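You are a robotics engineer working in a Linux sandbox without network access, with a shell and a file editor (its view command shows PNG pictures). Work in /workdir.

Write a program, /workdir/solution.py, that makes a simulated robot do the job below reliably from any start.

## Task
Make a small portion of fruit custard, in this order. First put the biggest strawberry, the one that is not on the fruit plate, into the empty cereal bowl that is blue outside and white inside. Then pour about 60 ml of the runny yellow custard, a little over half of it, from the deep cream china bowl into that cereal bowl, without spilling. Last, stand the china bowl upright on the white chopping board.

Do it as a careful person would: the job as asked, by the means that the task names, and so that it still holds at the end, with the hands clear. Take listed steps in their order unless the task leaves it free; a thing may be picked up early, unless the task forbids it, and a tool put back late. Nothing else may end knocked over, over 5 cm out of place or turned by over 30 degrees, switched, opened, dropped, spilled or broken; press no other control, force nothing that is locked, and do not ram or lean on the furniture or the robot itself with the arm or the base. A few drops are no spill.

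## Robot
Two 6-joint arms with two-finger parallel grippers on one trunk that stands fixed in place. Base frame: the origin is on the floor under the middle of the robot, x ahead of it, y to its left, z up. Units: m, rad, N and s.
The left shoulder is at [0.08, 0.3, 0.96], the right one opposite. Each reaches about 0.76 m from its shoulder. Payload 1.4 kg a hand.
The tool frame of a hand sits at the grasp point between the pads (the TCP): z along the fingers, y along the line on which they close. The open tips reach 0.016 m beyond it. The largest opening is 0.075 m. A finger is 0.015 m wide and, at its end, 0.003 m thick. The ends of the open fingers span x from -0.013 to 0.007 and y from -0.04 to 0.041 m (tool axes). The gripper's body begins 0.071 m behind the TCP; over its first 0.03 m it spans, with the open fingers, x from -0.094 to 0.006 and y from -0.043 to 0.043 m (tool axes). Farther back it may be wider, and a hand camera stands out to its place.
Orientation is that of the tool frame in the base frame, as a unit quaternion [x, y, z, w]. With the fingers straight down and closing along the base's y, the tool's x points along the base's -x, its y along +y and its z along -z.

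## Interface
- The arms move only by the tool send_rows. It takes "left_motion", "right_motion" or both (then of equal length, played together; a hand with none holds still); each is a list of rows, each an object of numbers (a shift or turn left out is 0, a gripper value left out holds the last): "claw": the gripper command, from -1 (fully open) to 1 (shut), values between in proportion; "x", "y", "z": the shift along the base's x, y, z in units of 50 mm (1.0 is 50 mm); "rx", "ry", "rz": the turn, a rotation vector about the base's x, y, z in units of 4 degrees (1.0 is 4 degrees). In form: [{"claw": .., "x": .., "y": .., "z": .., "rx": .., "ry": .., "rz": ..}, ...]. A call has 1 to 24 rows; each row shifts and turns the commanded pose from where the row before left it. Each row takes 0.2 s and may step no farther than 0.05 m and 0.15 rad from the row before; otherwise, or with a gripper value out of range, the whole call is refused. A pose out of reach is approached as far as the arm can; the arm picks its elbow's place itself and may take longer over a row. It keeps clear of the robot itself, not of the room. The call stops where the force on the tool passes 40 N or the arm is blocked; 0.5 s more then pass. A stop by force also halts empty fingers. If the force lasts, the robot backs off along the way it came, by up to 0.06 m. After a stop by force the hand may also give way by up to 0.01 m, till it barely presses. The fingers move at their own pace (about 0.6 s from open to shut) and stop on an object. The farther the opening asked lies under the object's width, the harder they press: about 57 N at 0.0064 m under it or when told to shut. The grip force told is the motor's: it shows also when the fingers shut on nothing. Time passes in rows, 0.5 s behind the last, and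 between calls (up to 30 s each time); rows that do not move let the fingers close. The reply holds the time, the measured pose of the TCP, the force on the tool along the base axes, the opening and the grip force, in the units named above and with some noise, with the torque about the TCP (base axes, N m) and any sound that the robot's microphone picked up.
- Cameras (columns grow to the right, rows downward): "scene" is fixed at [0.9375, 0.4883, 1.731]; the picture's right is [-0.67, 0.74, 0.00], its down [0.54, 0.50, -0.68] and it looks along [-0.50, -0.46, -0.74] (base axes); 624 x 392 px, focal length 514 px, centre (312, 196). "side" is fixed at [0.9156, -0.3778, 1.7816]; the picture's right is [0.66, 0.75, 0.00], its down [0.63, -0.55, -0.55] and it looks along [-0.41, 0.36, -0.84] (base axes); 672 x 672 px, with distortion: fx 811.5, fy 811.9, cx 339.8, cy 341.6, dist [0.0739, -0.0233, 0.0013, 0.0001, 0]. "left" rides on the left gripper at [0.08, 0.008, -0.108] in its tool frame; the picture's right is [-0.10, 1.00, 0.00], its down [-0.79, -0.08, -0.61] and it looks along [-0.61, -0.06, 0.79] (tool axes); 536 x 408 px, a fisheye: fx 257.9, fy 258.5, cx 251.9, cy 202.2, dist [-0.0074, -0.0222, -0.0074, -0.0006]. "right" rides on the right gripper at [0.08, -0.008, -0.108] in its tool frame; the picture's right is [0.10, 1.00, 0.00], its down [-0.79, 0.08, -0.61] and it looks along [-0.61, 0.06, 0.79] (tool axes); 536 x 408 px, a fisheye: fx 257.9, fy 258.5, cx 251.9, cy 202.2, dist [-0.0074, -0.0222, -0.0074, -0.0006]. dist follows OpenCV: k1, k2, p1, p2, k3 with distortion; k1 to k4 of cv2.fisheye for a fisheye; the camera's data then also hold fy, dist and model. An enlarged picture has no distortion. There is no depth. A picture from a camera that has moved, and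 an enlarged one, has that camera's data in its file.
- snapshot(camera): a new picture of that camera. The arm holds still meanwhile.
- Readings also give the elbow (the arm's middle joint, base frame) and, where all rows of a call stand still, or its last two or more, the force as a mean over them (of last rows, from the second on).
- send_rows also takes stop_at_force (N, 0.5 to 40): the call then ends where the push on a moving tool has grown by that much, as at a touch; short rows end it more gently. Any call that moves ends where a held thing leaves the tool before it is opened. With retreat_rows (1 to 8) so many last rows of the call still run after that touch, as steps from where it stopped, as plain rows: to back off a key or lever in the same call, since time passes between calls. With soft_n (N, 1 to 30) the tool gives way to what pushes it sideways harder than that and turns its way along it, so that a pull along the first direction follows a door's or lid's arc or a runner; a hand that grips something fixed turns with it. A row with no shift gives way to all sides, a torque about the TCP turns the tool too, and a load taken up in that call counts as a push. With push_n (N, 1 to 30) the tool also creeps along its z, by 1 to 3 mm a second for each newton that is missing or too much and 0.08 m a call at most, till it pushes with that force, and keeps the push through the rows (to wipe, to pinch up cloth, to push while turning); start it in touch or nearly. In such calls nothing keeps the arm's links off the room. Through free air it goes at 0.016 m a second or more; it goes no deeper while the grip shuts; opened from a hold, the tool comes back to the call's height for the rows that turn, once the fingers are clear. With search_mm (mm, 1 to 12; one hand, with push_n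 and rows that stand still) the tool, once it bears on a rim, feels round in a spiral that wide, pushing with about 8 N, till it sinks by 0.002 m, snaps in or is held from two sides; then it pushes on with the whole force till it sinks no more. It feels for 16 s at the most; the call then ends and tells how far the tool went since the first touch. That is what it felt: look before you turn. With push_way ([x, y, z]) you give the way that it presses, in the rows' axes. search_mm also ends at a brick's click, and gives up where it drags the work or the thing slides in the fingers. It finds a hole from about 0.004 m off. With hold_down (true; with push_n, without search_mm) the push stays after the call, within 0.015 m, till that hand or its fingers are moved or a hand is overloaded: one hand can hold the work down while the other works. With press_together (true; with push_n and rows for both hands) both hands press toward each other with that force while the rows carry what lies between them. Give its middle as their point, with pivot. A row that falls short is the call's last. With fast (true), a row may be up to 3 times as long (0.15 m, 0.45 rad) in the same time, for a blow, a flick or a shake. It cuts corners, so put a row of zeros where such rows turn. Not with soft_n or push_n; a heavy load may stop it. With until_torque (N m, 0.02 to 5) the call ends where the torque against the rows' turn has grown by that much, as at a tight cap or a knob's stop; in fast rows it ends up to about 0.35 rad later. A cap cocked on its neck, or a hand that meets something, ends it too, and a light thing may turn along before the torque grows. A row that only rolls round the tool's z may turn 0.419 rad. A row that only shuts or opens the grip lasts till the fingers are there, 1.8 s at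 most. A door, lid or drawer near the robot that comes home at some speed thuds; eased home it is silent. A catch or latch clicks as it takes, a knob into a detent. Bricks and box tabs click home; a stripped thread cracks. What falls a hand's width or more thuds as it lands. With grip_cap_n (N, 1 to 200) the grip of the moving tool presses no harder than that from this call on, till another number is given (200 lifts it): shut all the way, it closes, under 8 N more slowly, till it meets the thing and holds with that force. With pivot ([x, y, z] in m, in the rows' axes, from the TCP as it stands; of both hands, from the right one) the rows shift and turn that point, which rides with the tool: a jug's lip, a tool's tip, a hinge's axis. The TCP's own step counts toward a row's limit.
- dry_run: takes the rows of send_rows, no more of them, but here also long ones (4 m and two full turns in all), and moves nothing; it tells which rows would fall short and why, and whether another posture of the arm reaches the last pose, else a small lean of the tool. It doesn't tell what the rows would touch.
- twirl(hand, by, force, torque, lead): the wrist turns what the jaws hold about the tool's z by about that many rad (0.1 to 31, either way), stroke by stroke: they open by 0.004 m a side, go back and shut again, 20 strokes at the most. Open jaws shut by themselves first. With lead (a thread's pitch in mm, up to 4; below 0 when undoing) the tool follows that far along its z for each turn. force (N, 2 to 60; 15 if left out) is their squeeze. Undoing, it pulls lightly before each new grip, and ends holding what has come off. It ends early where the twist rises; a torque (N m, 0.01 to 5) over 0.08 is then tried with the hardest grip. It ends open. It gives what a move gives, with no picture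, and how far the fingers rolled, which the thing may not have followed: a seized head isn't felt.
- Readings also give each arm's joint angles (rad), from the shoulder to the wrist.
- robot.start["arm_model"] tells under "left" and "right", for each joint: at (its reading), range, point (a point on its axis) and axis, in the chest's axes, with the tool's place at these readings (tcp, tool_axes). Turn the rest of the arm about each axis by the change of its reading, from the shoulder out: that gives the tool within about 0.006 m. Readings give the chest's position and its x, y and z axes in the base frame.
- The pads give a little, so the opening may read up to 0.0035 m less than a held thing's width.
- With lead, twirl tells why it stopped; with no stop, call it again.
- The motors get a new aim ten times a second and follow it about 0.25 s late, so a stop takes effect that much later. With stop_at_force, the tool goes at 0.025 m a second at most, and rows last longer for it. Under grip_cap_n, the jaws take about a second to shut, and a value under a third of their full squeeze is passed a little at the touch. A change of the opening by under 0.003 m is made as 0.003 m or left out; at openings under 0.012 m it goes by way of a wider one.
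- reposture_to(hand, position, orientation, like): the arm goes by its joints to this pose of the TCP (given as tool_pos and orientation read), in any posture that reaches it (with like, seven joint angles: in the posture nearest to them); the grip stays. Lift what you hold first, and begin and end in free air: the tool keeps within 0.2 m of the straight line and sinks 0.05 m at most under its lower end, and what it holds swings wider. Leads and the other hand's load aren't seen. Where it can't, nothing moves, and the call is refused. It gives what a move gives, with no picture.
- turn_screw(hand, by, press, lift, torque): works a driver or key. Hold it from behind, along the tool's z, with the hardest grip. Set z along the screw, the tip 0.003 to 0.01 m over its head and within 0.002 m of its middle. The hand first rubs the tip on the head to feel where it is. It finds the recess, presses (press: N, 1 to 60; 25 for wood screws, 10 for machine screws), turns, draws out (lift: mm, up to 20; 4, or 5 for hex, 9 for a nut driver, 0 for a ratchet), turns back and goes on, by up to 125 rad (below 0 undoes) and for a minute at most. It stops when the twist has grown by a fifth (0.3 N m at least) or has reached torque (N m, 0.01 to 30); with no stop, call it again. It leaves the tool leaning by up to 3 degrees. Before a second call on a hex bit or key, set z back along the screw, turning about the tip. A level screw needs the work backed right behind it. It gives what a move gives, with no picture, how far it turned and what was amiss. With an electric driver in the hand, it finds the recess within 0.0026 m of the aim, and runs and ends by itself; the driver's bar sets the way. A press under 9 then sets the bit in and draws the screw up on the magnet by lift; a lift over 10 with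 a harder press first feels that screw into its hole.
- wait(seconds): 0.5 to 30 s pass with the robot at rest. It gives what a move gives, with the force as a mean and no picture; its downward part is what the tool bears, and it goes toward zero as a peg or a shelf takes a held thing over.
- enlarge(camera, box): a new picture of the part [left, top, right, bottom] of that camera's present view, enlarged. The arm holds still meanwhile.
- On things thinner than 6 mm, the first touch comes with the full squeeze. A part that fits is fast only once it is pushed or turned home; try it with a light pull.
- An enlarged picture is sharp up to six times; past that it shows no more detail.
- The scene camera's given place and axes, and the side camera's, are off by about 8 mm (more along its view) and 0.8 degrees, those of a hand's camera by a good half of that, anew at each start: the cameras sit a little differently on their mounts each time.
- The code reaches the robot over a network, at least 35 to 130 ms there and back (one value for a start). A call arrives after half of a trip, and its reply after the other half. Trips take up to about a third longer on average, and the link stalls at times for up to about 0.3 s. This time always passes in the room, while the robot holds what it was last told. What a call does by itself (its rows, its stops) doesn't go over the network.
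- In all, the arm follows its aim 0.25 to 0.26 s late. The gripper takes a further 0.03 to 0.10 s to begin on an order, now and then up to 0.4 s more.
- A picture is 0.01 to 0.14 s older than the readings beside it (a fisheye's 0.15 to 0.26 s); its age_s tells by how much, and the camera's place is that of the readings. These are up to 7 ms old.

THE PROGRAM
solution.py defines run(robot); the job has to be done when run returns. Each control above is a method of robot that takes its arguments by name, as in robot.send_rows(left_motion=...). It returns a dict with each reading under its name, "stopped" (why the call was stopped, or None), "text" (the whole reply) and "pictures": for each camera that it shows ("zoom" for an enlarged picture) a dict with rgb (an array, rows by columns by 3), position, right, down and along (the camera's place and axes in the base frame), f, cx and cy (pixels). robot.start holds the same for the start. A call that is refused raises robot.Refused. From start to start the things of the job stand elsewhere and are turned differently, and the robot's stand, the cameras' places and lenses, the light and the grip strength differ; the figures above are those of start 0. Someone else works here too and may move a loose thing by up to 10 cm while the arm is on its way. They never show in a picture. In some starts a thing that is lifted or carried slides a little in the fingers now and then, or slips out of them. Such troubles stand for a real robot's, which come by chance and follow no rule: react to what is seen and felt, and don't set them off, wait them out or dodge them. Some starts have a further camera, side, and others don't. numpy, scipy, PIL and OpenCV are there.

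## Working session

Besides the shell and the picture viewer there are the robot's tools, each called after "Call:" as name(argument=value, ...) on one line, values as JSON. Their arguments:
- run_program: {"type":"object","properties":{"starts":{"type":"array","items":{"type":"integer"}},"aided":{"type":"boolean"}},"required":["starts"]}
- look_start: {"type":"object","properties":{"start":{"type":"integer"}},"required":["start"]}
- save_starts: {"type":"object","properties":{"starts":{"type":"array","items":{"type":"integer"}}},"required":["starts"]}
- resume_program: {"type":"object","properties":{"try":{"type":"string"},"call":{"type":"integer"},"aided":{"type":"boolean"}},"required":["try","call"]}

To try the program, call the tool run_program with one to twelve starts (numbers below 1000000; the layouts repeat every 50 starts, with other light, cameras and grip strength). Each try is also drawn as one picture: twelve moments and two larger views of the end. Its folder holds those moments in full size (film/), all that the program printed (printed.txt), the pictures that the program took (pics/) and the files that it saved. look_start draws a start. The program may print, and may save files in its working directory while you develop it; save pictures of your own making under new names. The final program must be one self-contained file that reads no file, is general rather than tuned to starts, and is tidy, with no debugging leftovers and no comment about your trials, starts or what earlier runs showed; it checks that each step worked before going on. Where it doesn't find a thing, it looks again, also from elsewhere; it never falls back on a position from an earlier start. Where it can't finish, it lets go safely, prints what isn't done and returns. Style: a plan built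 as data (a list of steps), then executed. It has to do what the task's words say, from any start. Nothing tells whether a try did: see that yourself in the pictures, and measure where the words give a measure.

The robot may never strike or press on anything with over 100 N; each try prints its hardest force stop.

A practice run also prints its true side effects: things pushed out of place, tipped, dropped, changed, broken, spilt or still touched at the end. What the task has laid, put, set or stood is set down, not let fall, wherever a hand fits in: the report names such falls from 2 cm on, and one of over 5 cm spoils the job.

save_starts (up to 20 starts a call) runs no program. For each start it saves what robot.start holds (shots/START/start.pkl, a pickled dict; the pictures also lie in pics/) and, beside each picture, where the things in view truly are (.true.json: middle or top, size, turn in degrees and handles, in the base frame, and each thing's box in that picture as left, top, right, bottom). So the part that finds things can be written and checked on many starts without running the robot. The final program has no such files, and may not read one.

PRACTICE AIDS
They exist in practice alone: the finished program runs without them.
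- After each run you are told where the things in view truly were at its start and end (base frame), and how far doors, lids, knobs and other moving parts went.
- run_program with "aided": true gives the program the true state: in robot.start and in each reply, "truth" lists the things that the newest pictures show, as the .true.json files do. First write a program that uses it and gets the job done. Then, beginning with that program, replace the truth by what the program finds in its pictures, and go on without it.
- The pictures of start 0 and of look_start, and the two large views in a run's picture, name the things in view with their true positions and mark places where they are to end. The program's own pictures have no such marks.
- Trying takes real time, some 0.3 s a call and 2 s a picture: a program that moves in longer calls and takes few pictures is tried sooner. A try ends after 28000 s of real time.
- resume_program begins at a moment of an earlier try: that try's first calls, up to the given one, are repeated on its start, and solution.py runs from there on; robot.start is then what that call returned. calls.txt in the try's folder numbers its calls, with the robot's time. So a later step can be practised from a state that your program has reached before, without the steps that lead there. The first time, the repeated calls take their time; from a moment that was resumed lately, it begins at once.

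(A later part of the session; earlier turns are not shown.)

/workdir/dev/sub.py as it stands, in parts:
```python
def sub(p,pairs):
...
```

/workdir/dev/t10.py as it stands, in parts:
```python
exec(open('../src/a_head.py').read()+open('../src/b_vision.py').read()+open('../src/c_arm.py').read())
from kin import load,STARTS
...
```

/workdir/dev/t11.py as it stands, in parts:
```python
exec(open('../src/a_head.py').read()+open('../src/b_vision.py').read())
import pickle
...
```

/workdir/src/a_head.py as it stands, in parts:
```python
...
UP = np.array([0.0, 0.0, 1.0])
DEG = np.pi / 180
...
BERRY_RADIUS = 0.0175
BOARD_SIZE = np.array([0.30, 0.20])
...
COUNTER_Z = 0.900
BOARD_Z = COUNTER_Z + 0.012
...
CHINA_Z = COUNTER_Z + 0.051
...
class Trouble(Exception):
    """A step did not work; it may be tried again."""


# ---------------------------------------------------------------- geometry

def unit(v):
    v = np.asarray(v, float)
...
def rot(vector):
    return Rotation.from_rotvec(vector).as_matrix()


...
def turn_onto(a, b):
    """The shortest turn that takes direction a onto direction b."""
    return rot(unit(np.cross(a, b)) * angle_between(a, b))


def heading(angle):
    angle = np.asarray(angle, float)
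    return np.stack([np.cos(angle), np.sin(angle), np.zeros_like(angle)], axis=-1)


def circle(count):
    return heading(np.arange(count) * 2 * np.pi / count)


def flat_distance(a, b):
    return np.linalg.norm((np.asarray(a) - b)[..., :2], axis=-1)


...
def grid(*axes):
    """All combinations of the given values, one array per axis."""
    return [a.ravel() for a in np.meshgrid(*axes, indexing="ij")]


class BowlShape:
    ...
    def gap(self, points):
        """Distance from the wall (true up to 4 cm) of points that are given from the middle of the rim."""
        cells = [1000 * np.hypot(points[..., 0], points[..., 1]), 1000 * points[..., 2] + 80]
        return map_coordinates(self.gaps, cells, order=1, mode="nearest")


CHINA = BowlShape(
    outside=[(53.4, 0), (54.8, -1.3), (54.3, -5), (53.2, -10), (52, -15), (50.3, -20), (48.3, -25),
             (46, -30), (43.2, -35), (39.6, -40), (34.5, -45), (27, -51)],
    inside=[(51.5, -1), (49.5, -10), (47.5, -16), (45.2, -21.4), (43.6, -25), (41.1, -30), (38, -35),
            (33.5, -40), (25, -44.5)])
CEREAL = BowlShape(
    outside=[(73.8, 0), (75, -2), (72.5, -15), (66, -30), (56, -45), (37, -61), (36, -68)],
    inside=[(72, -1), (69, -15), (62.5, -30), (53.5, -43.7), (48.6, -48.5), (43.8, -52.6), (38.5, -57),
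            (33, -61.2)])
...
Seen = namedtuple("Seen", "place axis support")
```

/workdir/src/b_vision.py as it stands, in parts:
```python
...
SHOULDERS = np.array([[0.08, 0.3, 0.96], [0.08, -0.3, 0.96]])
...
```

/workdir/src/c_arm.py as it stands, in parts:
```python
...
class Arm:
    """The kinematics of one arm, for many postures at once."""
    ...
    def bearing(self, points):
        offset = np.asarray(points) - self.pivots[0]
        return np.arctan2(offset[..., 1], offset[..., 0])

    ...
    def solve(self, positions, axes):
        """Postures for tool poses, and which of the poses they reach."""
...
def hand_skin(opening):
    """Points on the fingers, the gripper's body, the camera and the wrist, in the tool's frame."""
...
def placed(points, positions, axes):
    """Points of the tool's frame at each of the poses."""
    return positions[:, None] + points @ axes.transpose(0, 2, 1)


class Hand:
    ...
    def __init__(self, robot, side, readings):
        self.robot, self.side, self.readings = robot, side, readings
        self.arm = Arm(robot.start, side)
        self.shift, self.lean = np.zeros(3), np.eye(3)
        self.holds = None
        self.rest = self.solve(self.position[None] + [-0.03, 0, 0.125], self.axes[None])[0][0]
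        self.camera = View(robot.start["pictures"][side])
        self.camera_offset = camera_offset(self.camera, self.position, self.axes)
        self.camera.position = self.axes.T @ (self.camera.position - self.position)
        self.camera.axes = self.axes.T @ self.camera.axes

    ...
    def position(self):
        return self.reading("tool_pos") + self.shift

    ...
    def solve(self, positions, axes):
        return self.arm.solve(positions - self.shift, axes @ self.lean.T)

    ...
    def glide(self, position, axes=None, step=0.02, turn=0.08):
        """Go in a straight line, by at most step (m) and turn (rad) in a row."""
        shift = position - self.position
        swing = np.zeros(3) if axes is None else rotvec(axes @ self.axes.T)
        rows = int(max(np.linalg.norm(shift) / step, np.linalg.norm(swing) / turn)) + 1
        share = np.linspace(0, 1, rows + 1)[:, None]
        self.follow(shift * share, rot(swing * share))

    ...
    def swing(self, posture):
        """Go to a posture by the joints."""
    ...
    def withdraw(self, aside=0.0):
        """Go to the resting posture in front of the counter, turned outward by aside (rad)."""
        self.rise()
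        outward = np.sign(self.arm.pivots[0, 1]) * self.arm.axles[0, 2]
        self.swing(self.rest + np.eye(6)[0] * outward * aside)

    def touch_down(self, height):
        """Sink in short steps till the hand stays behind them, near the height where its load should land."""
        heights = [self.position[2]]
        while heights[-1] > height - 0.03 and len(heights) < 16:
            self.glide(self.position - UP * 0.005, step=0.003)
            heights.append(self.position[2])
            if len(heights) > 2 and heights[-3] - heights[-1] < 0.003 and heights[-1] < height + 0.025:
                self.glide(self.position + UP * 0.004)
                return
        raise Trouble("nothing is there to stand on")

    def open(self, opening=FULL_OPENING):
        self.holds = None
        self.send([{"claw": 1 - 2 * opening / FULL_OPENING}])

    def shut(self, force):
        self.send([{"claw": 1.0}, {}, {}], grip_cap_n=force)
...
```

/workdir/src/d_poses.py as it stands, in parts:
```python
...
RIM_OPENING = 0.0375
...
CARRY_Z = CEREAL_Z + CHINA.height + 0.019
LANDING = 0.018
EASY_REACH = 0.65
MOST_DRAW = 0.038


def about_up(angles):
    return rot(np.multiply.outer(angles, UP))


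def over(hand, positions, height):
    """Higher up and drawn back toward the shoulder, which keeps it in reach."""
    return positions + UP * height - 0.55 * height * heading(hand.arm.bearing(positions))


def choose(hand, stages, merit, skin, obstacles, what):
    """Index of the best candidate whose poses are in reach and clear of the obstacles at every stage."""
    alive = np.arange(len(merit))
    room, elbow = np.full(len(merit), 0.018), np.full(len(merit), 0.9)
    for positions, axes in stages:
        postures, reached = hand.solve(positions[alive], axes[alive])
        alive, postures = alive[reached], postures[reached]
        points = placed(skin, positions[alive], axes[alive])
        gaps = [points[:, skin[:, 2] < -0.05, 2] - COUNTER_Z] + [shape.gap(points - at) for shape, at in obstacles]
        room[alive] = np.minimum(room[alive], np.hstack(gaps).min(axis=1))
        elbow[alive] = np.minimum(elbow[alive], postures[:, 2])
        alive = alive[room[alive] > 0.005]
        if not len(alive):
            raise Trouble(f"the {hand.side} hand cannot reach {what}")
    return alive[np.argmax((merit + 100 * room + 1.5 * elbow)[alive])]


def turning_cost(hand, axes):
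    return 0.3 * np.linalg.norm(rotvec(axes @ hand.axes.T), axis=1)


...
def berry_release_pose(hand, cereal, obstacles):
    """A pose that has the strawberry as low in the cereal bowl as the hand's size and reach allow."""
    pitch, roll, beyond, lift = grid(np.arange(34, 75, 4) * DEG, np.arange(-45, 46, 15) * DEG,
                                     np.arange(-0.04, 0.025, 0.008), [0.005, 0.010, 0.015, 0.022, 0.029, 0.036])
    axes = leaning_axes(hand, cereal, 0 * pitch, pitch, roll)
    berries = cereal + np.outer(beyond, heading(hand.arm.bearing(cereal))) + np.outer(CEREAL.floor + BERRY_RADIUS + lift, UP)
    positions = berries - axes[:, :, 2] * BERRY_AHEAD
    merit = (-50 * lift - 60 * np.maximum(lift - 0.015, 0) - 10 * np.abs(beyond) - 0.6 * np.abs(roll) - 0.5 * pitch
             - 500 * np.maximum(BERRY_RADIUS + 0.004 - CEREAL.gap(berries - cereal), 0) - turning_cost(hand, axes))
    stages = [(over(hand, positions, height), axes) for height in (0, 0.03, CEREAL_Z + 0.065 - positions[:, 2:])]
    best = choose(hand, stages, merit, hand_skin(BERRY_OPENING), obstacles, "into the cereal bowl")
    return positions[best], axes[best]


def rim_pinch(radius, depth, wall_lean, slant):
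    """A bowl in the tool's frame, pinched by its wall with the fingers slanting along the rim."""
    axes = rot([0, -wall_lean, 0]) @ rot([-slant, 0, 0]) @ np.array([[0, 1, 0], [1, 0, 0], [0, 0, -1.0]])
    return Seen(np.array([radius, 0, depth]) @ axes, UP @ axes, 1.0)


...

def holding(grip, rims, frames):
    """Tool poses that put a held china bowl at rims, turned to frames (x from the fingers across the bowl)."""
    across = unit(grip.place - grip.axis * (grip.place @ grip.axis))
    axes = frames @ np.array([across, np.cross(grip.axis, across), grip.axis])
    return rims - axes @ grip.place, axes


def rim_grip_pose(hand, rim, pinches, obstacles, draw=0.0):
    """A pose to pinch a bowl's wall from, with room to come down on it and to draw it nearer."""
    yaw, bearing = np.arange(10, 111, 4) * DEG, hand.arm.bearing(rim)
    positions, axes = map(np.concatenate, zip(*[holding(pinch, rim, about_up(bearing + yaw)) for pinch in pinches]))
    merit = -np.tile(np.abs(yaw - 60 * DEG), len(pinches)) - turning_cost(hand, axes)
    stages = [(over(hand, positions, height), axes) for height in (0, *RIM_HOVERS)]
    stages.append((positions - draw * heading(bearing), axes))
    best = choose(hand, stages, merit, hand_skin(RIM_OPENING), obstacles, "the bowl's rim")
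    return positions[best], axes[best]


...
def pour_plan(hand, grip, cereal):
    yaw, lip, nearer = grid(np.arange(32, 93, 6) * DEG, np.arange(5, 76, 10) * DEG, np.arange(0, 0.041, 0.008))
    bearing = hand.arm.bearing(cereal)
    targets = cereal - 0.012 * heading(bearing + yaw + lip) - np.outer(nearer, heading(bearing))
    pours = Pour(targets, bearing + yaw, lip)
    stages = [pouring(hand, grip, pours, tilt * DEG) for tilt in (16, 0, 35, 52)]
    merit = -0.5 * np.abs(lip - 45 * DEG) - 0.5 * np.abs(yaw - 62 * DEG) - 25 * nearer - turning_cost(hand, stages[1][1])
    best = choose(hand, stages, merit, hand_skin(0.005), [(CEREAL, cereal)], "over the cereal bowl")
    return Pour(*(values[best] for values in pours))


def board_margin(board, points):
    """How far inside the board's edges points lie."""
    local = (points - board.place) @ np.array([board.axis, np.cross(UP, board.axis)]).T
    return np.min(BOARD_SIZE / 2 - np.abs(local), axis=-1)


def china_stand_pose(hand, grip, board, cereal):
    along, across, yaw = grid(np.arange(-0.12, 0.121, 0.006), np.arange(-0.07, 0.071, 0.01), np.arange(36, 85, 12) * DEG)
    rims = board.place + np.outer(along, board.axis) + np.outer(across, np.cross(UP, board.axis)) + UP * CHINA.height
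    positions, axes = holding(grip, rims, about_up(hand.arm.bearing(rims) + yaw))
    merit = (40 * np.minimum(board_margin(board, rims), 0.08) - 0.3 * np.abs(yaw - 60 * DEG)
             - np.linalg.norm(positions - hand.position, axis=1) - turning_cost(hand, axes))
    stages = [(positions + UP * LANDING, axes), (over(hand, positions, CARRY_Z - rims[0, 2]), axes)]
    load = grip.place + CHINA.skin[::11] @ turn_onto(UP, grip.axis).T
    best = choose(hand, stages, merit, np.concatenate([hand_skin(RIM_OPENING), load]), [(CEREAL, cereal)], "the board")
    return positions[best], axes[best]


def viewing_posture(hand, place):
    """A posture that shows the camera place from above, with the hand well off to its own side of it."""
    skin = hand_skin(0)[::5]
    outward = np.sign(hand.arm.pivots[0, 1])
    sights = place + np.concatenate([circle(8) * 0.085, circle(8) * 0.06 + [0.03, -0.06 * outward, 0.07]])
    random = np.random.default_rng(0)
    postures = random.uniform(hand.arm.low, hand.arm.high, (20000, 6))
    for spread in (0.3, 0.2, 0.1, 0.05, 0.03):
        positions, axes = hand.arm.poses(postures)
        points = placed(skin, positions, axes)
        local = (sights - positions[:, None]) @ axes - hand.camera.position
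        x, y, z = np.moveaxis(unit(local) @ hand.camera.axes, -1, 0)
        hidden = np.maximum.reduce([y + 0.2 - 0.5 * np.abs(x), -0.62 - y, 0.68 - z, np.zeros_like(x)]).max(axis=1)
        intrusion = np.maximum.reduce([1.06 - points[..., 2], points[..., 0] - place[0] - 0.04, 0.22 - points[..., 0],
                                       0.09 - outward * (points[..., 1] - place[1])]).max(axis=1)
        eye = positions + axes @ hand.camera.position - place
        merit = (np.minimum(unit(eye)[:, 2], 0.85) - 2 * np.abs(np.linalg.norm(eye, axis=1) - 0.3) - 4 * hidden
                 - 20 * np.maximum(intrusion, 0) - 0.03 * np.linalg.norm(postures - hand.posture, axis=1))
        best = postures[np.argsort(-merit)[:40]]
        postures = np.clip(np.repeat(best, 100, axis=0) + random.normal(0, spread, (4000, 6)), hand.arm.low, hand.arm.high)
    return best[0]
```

```bash
cd /workdir; sed -n 10,42p runs/016_start26/log.txt | cut -c1-190; ls runs/016_start26 runs/016_start26/film
```

```text
   0.0 STEP result True
   0.0 STEP put the strawberry into the cereal bowl call 2
   0.0   before open [396.8 -299.0 884.2] w 0.0750  TRUE big straw [563.0 -26.0 918.0] tilt 0  TRUE china [553.0 -180.0 926.0] tilt 0  TRUE cereal bowl [692.0 5.0 934.0] tilt 0
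   3.0     rim_grip_pose [661.1 -53.5 958.0] pitch 57 roll 16 rel [-30.6 -63.0 -10.0]
   8.0   swing (calls 5-5) right at [620.5 -70.7 1044.9] dq [-0.    0.01 -0.04  0.03 -0.   -0.01]
   9.5   settle (calls 6-7) right to [620.4 -70.2 1038.0] miss [0.2 -0.0 -0.9] [ 0.1 -0.  -0.3] elbow 0.73
   9.5      find_cereal 008_right [694.2 4.0 967.6] tilt 0.9 sup 0.85 err [2.2 -1.0 -0.4] truetilt 0
   9.5   level_by (calls 9-8) right lean [-0.5 -0.4  0.6] shift [0.0 0.0 -1.1]
   9.5     rim_grip_pose [659.6 -55.8 958.0] pitch 61 roll 16 rel [-35.4 -60.4 -10.0]
  12.1   settle (calls 9-10) right to [637.2 -64.9 1002.0] miss [0.5 0.8 -1.2] [ 0.   0.3 -0.2] elbow 0.68
  12.1      find_cereal 011_right [695.8 3.4 961.1] tilt 0.7 sup 0.86 err [3.8 -1.6 -6.9] truetilt 0
  12.1   level_by (calls 12-11) right lean [-0.9 -0.7  1. ] shift [0.0 0.0 4.7]
  12.1     rim_grip_pose [660.7 -56.7 958.0] pitch 61 roll 16 rel [-35.5 -60.3 -10.0]
  13.3   settle (calls 12-12) right to [638.3 -65.7 1002.0] miss [0.4 0.3 -2.4] [ 0.1 -0.2 -0. ] elbow 0.72
  18.2   settle (calls 13-17) right to [660.7 -56.7 958.0] miss [0.7 -0.8 -6.3] [-0.2  0.2 -0. ] elbow 0.61
  19.6    WIDTH call 18 send_rows 0.038 -> 0.0115 [0.6581, -0.0597, 0.9436]
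  19.6    MOVED cereal bowl [-4.0 -2.0 4.0] call 18 send_rows hand [0.6581, -0.0597, 0.9436]
  19.6   shut (calls 18-18) right at [658.1 -59.7 948.3] width 0.0115 force 54.3 TRUE big straw [563.0 -26.0 918.0] tilt 0 TRUE china [553.0 -180.0 926.0] tilt 0
  21.9    MOVED cereal bowl [-28.0 -17.0 0.0] call 19 send_rows hand [0.6272, -0.0748, 0.9442]
  26.5    MOVED cereal bowl [2.0 2.0 4.0] call 23 send_rows hand [0.6241, -0.0728, 0.9488]
  26.5   settle (calls 19-23) right to [626.4 -73.0 958.0] miss [-2.3 0.2 -4.5] [-0.6  0.9  0.4] elbow 1.07
  26.5   before open [624.1 -72.8 953.5] w 0.0113  TRUE big straw [563.0 -26.0 918.0] tilt 0  TRUE china [553.0 -180.0 926.0] tilt 0  TRUE cereal bowl [656.0 -12.0 942.0] tilt 8
  27.5    WIDTH call 24 send_rows 0.0113 -> 0.0414 [0.6341, -0.0667, 0.9713]
  27.5    MOVED cereal bowl [4.0 4.0 -8.0] call 24 send_rows hand [0.6341, -0.0667, 0.9713]
  30.8   settle (calls 25-26) right to [603.7 -81.0 993.5] miss [-1.3 -1.9 2.9] [-0.3 -0.2 -0. ] elbow 1.11
  34.9   swing (calls 28-28) right at [374.2 -297.7 1016.2] dq [ 0.01 -0.   -0.01  0.01  0.01  0.02]
  34.9      find_berry 029_scene [557.5 -28.0 918.2] tilt 0.0 sup 1.00 err [-5.5 -2.0 0.2] truetilt 0
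  34.9      find_berry 030_side [558.2 -19.3 915.7] tilt 0.0 sup 1.00 err [-4.8 6.7 -2.3] truetilt 0
  34.9      find_cereal 029_scene [648.7 10.6 996.3] tilt 0.3 sup 1.00 err [-11.3 18.6 28.3] truetilt 0
  34.9      find_cereal 030_side [663.1 -4.0 978.3] tilt 0.6 sup 1.00 err [3.1 4.0 10.3] truetilt 0
  34.9      find_china 029_scene [543.9 -152.4 987.7] tilt 1.7 sup 1.00 err [-9.1 27.6 36.7] truetilt 0
  34.9      find_china 030_side [560.0 -176.9 968.1] tilt 0.7 sup 0.98 err [7.0 3.1 17.1] truetilt 0
  34.9   before open [374.2 -297.7 1016.2] w 0.0414  TRUE big straw [563.0 -26.0 918.0] tilt 0  TRUE china [553.0 -180.0 926.0] tilt 0  TRUE cereal bowl [660.0 -8.0 934.0] tilt 0
runs/016_start26:
calls.txt
film
film.png
log.txt
pics
printed.txt
rec.pkl
solution.py

runs/016_start26/film:
00_0s.png
01_20s.png
02_41s.png
03_65s.png
04_88s.png
05_105s.png
06_134s.png
07_168s.png
08_203s.png
09_232s.png
10_259s.png
11_288s.png
```

```bash
cd /workdir; cat dev/sub.py; cp -r src dev/src_ctx3; cat > dev/e1.py <<'E'
from sub import sub
sub('../src/c_arm.py',[
("""        self.arm = Arm(robot.start, side)
""","""        self.arm = Arm(robot.start, side)
        self.outward = 1 if side == "left" else -1
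"""),
("""        self.rest = self.solve(self.position[None] + [-0.03, 0, 0.125], self.axes[None])[0][0]
""","""        self.rest = self.solve(self.position[None] + [-0.03, 0, 0.145], rot([[0, -15 * DEG, 0]]) @ self.axes)[0][0]
"""),
("""        outward = np.sign(self.arm.pivots[0, 1]) * self.arm.axles[0, 2]
        self.swing(self.rest + np.eye(6)[0] * outward * aside)
""","""        self.swing(self.rest + np.eye(6)[0] * self.outward * self.arm.axles[0, 2] * aside)
"""),
(("    def touch_down(self, height):","    def open(self"),'''    def touch_down(self, height):
        """Sink in short steps till the hand stays behind them, near the height where its load should land.

        The first steps may go into the joints' friction, so a halt counts only after the hand has sunk.
        """
        heights = [self.position[2]]
        while heights[-1] > height - 0.03 and len(heights) < 18:
            self.glide(self.position - UP * 0.005, step=0.003)
            heights.append(self.position[2])
            under_way = heights[0] - heights[-1] > 0.005 or len(heights) > 6
            if under_way and len(heights) > 2 and heights[-3] - heights[-1] < 0.003 and heights[-1] < height + 0.025:
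                self.glide(self.position + UP * 0.004)
                return
        raise Trouble("nothing is there to stand on")

'''),
])
sub('../src/d_poses.py',[
("""MOST_DRAW = 0.038
""","""MOST_DRAW = 0.038
LEAST_MARGIN = 0.036
"""),
(("def choose(","def turning_cost"),'''def board_margin(board, points):
    """How far inside the board's edges points lie."""
    local = (points - board.place) @ np.array([board.axis, np.cross(UP, board.axis)]).T
    return np.min(BOARD_SIZE / 2 - np.abs(local), axis=-1)


def bowl_obstacle(shape, place):
    return lambda points: shape.gap(points - place)


def board_obstacle(board):
    return lambda points: np.maximum(-board_margin(board, points), points[..., 2] - BOARD_Z)


def choose(hand, stages, merit, skin, obstacles, what):
    """Index of the best candidate whose poses are in reach and clear of the obstacles at every stage."""
    alive = np.arange(len(merit))
    room, elbow = np.full(len(merit), 0.018), np.full(len(merit), 0.9)
    for positions, axes in stages:
        postures, reached = hand.solve(positions[alive], axes[alive])
        alive, postures = alive[reached], postures[reached]
        points = placed(skin, positions[alive], axes[alive])
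        gaps = [points[:, skin[:, 2] < -0.05, 2] - COUNTER_Z] + [gap(points) for gap in obstacles]
        room[alive] = np.minimum(room[alive], np.hstack(gaps).min(axis=1))
        elbow[alive] = np.minimum(elbow[alive], postures[:, 2])
        alive = alive[room[alive] > 0.005]
        if not len(alive):
            raise OutOfReach(f"the {hand.side} hand cannot reach {what}")
    return alive[np.argmax((merit + 100 * room + 1.5 * elbow)[alive])]


'''),
(("def rim_pinch(","def holding("),'''def rim_pinch(hand, radius, depth, wall_lean, slant):
    """A bowl in the tool's frame, pinched by its outward wall with the fingers slanting along the rim."""
    axes = rot([0, -wall_lean, 0]) @ rot([-slant, 0, 0]) @ np.array([[0, -hand.outward, 0], [1, 0, 0], [0, 0, -1.0]])
    return Seen(np.array([radius, 0, depth]) @ axes, UP @ axes, 1.0)


def china_pinch(hand):
    return rim_pinch(hand, 0.049, 0.016, 19 * DEG, 56 * DEG)


def cereal_pinches(hand):
    return [rim_pinch(hand, 0.070, 0.010, 16 * DEG, slant * DEG) for slant in range(44, 69, 4)]


'''),
("Tool poses that put a held china bowl at rims","Tool poses that put a held bowl at rims"),
("""    positions, axes = map(np.concatenate, zip(*[holding(pinch, rim, about_up(bearing + yaw)) for pinch in pinches]))
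""","""    frames = about_up(bearing - hand.outward * yaw)
    positions, axes = map(np.concatenate, zip(*[holding(pinch, rim, frames) for pinch in pinches]))
"""),
("""    merit = -0.5 * np.abs(lip - 45 * DEG) - 0.5 * np.abs(yaw - 62 * DEG) - 25 * nearer - turning_cost(hand, stages[1][1])
    best = choose(hand, stages, merit, hand_skin(0.005), [(CEREAL, cereal)], "over the cereal bowl")
""","""    merit = (-0.5 * np.abs(lip - 45 * DEG) - 0.5 * np.abs(yaw - 62 * DEG) - 25 * nearer
             - turning_cost(hand, stages[1][1]))
    best = choose(hand, stages, merit, hand_skin(0.005), [bowl_obstacle(CEREAL, cereal)], "over the cereal bowl")
"""),
(("def board_margin(board, points):\n    \"\"\"How far inside the board's edges points lie.\"\"\"\n    local = (points - board.place) @ np.array([board.axis, np.cross(UP, board.axis)]).T\n    return np.min(BOARD_SIZE / 2 - np.abs(local), axis=-1)\n\n\ndef china_stand_pose","def viewing_posture"),'''def places_on(board):
    """Places for the rim of the china bowl as it stands on the board, and how good each is."""
    along, across = grid(*[np.linspace(-half, half, int(half / 0.004)) for half in BOARD_SIZE / 2 - LEAST_MARGIN])
    rims = board.place + np.outer(along, board.axis) + np.outer(across, np.cross(UP, board.axis)) + UP * CHINA.height
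    return rims, 40 * np.minimum(board_margin(board, rims), 0.08)


def places_between(home, board, cereal):
    """Free places on the counter between the china bowl's own and the board, the better where the left hand reaches."""
    x, y = grid(np.linspace(home[0], board.place[0], 5), np.linspace(home[1], board.place[1], 60))
    rims = np.column_stack([x, y, np.full(len(x), CHINA_Z)])
    room = np.minimum(flat_distance(rims, cereal) - CEREAL.radius, -board_margin(board, rims)) - CHINA.radius
    worth = 40 * np.minimum(room, 0.04) - 40 * np.maximum(flat_distance(rims, SHOULDERS[0]) - 0.62, 0)
    return rims[room > 0.01], worth[room > 0.01]


def standing_pose(hand, grip, rims, worth, obstacles):
    """A pose that stands the held china bowl at the best of the given places for its rim."""
    index, yaw = grid(np.arange(len(rims)), np.arange(36, 85, 12) * DEG)
    positions, axes = holding(grip, rims[index], about_up(hand.arm.bearing(rims[index]) - hand.outward * yaw))
    merit = (worth[index] - 0.3 * np.abs(yaw - 60 * DEG) - np.linalg.norm(positions - hand.position, axis=1)
             - turning_cost(hand, axes))
    stages = [(positions + UP * LANDING, axes), (positions + UP * 0.003, axes),
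              (over(hand, positions, CARRY_Z - rims[0, 2]), axes)]
    skin = np.concatenate([hand_skin(RIM_OPENING), grip.place + circle(36) * CHINA.radius @ turn_onto(UP, grip.axis).T])
    best = choose(hand, stages, merit, skin, obstacles, "a place for the china bowl")
    return positions[best], axes[best]


'''),
("""    outward = np.sign(hand.arm.pivots[0, 1])
    sights = place + np.concatenate([circle(8) * 0.085, circle(8) * 0.06 + [0.03, -0.06 * outward, 0.07]])
""","""    sights = place + np.concatenate([circle(8) * 0.085, circle(8) * 0.06 + [0.03, -0.06 * hand.outward, 0.07]])
"""),
("0.09 - outward * (points","0.09 - hand.outward * (points"),
("""        postures = np.clip(np.repeat(best, 100, axis=0) + random.normal(0, spread, (4000, 6)), hand.arm.low, hand.arm.high)
""","""        postures = np.repeat(best, 100, axis=0) + random.normal(0, spread, (4000, 6))
        postures = np.clip(postures, hand.arm.low, hand.arm.high)
"""),
("""    berries = cereal + np.outer(beyond, heading(hand.arm.bearing(cereal))) + np.outer(CEREAL.floor + BERRY_RADIUS + lift, UP)
""","""    berries = (cereal + np.outer(beyond, heading(hand.arm.bearing(cereal)))
               + np.outer(CEREAL.floor + BERRY_RADIUS + lift, UP))
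"""),
])
sub('../src/a_head.py',[
('''    """A step did not work; it may be tried again."""
''','''    """A step did not work; it may be tried again."""


class OutOfReach(Trouble):
    """No pose of the hand does what is wanted."""
'''),
])
E
cd dev; python e1.py
```

```text
def sub(p,pairs):
    s=open(p).read()
    for a,b in pairs:
        if isinstance(a,tuple):
            i=s.index(a[0]); j=s.index(a[1],i) if a[1] else len(s); s=s[:i]+b+s[j:]
        else:
            assert s.count(a)==1,(a,s.count(a)); s=s.replace(a,b)
    open(p,'w').write(s)
```

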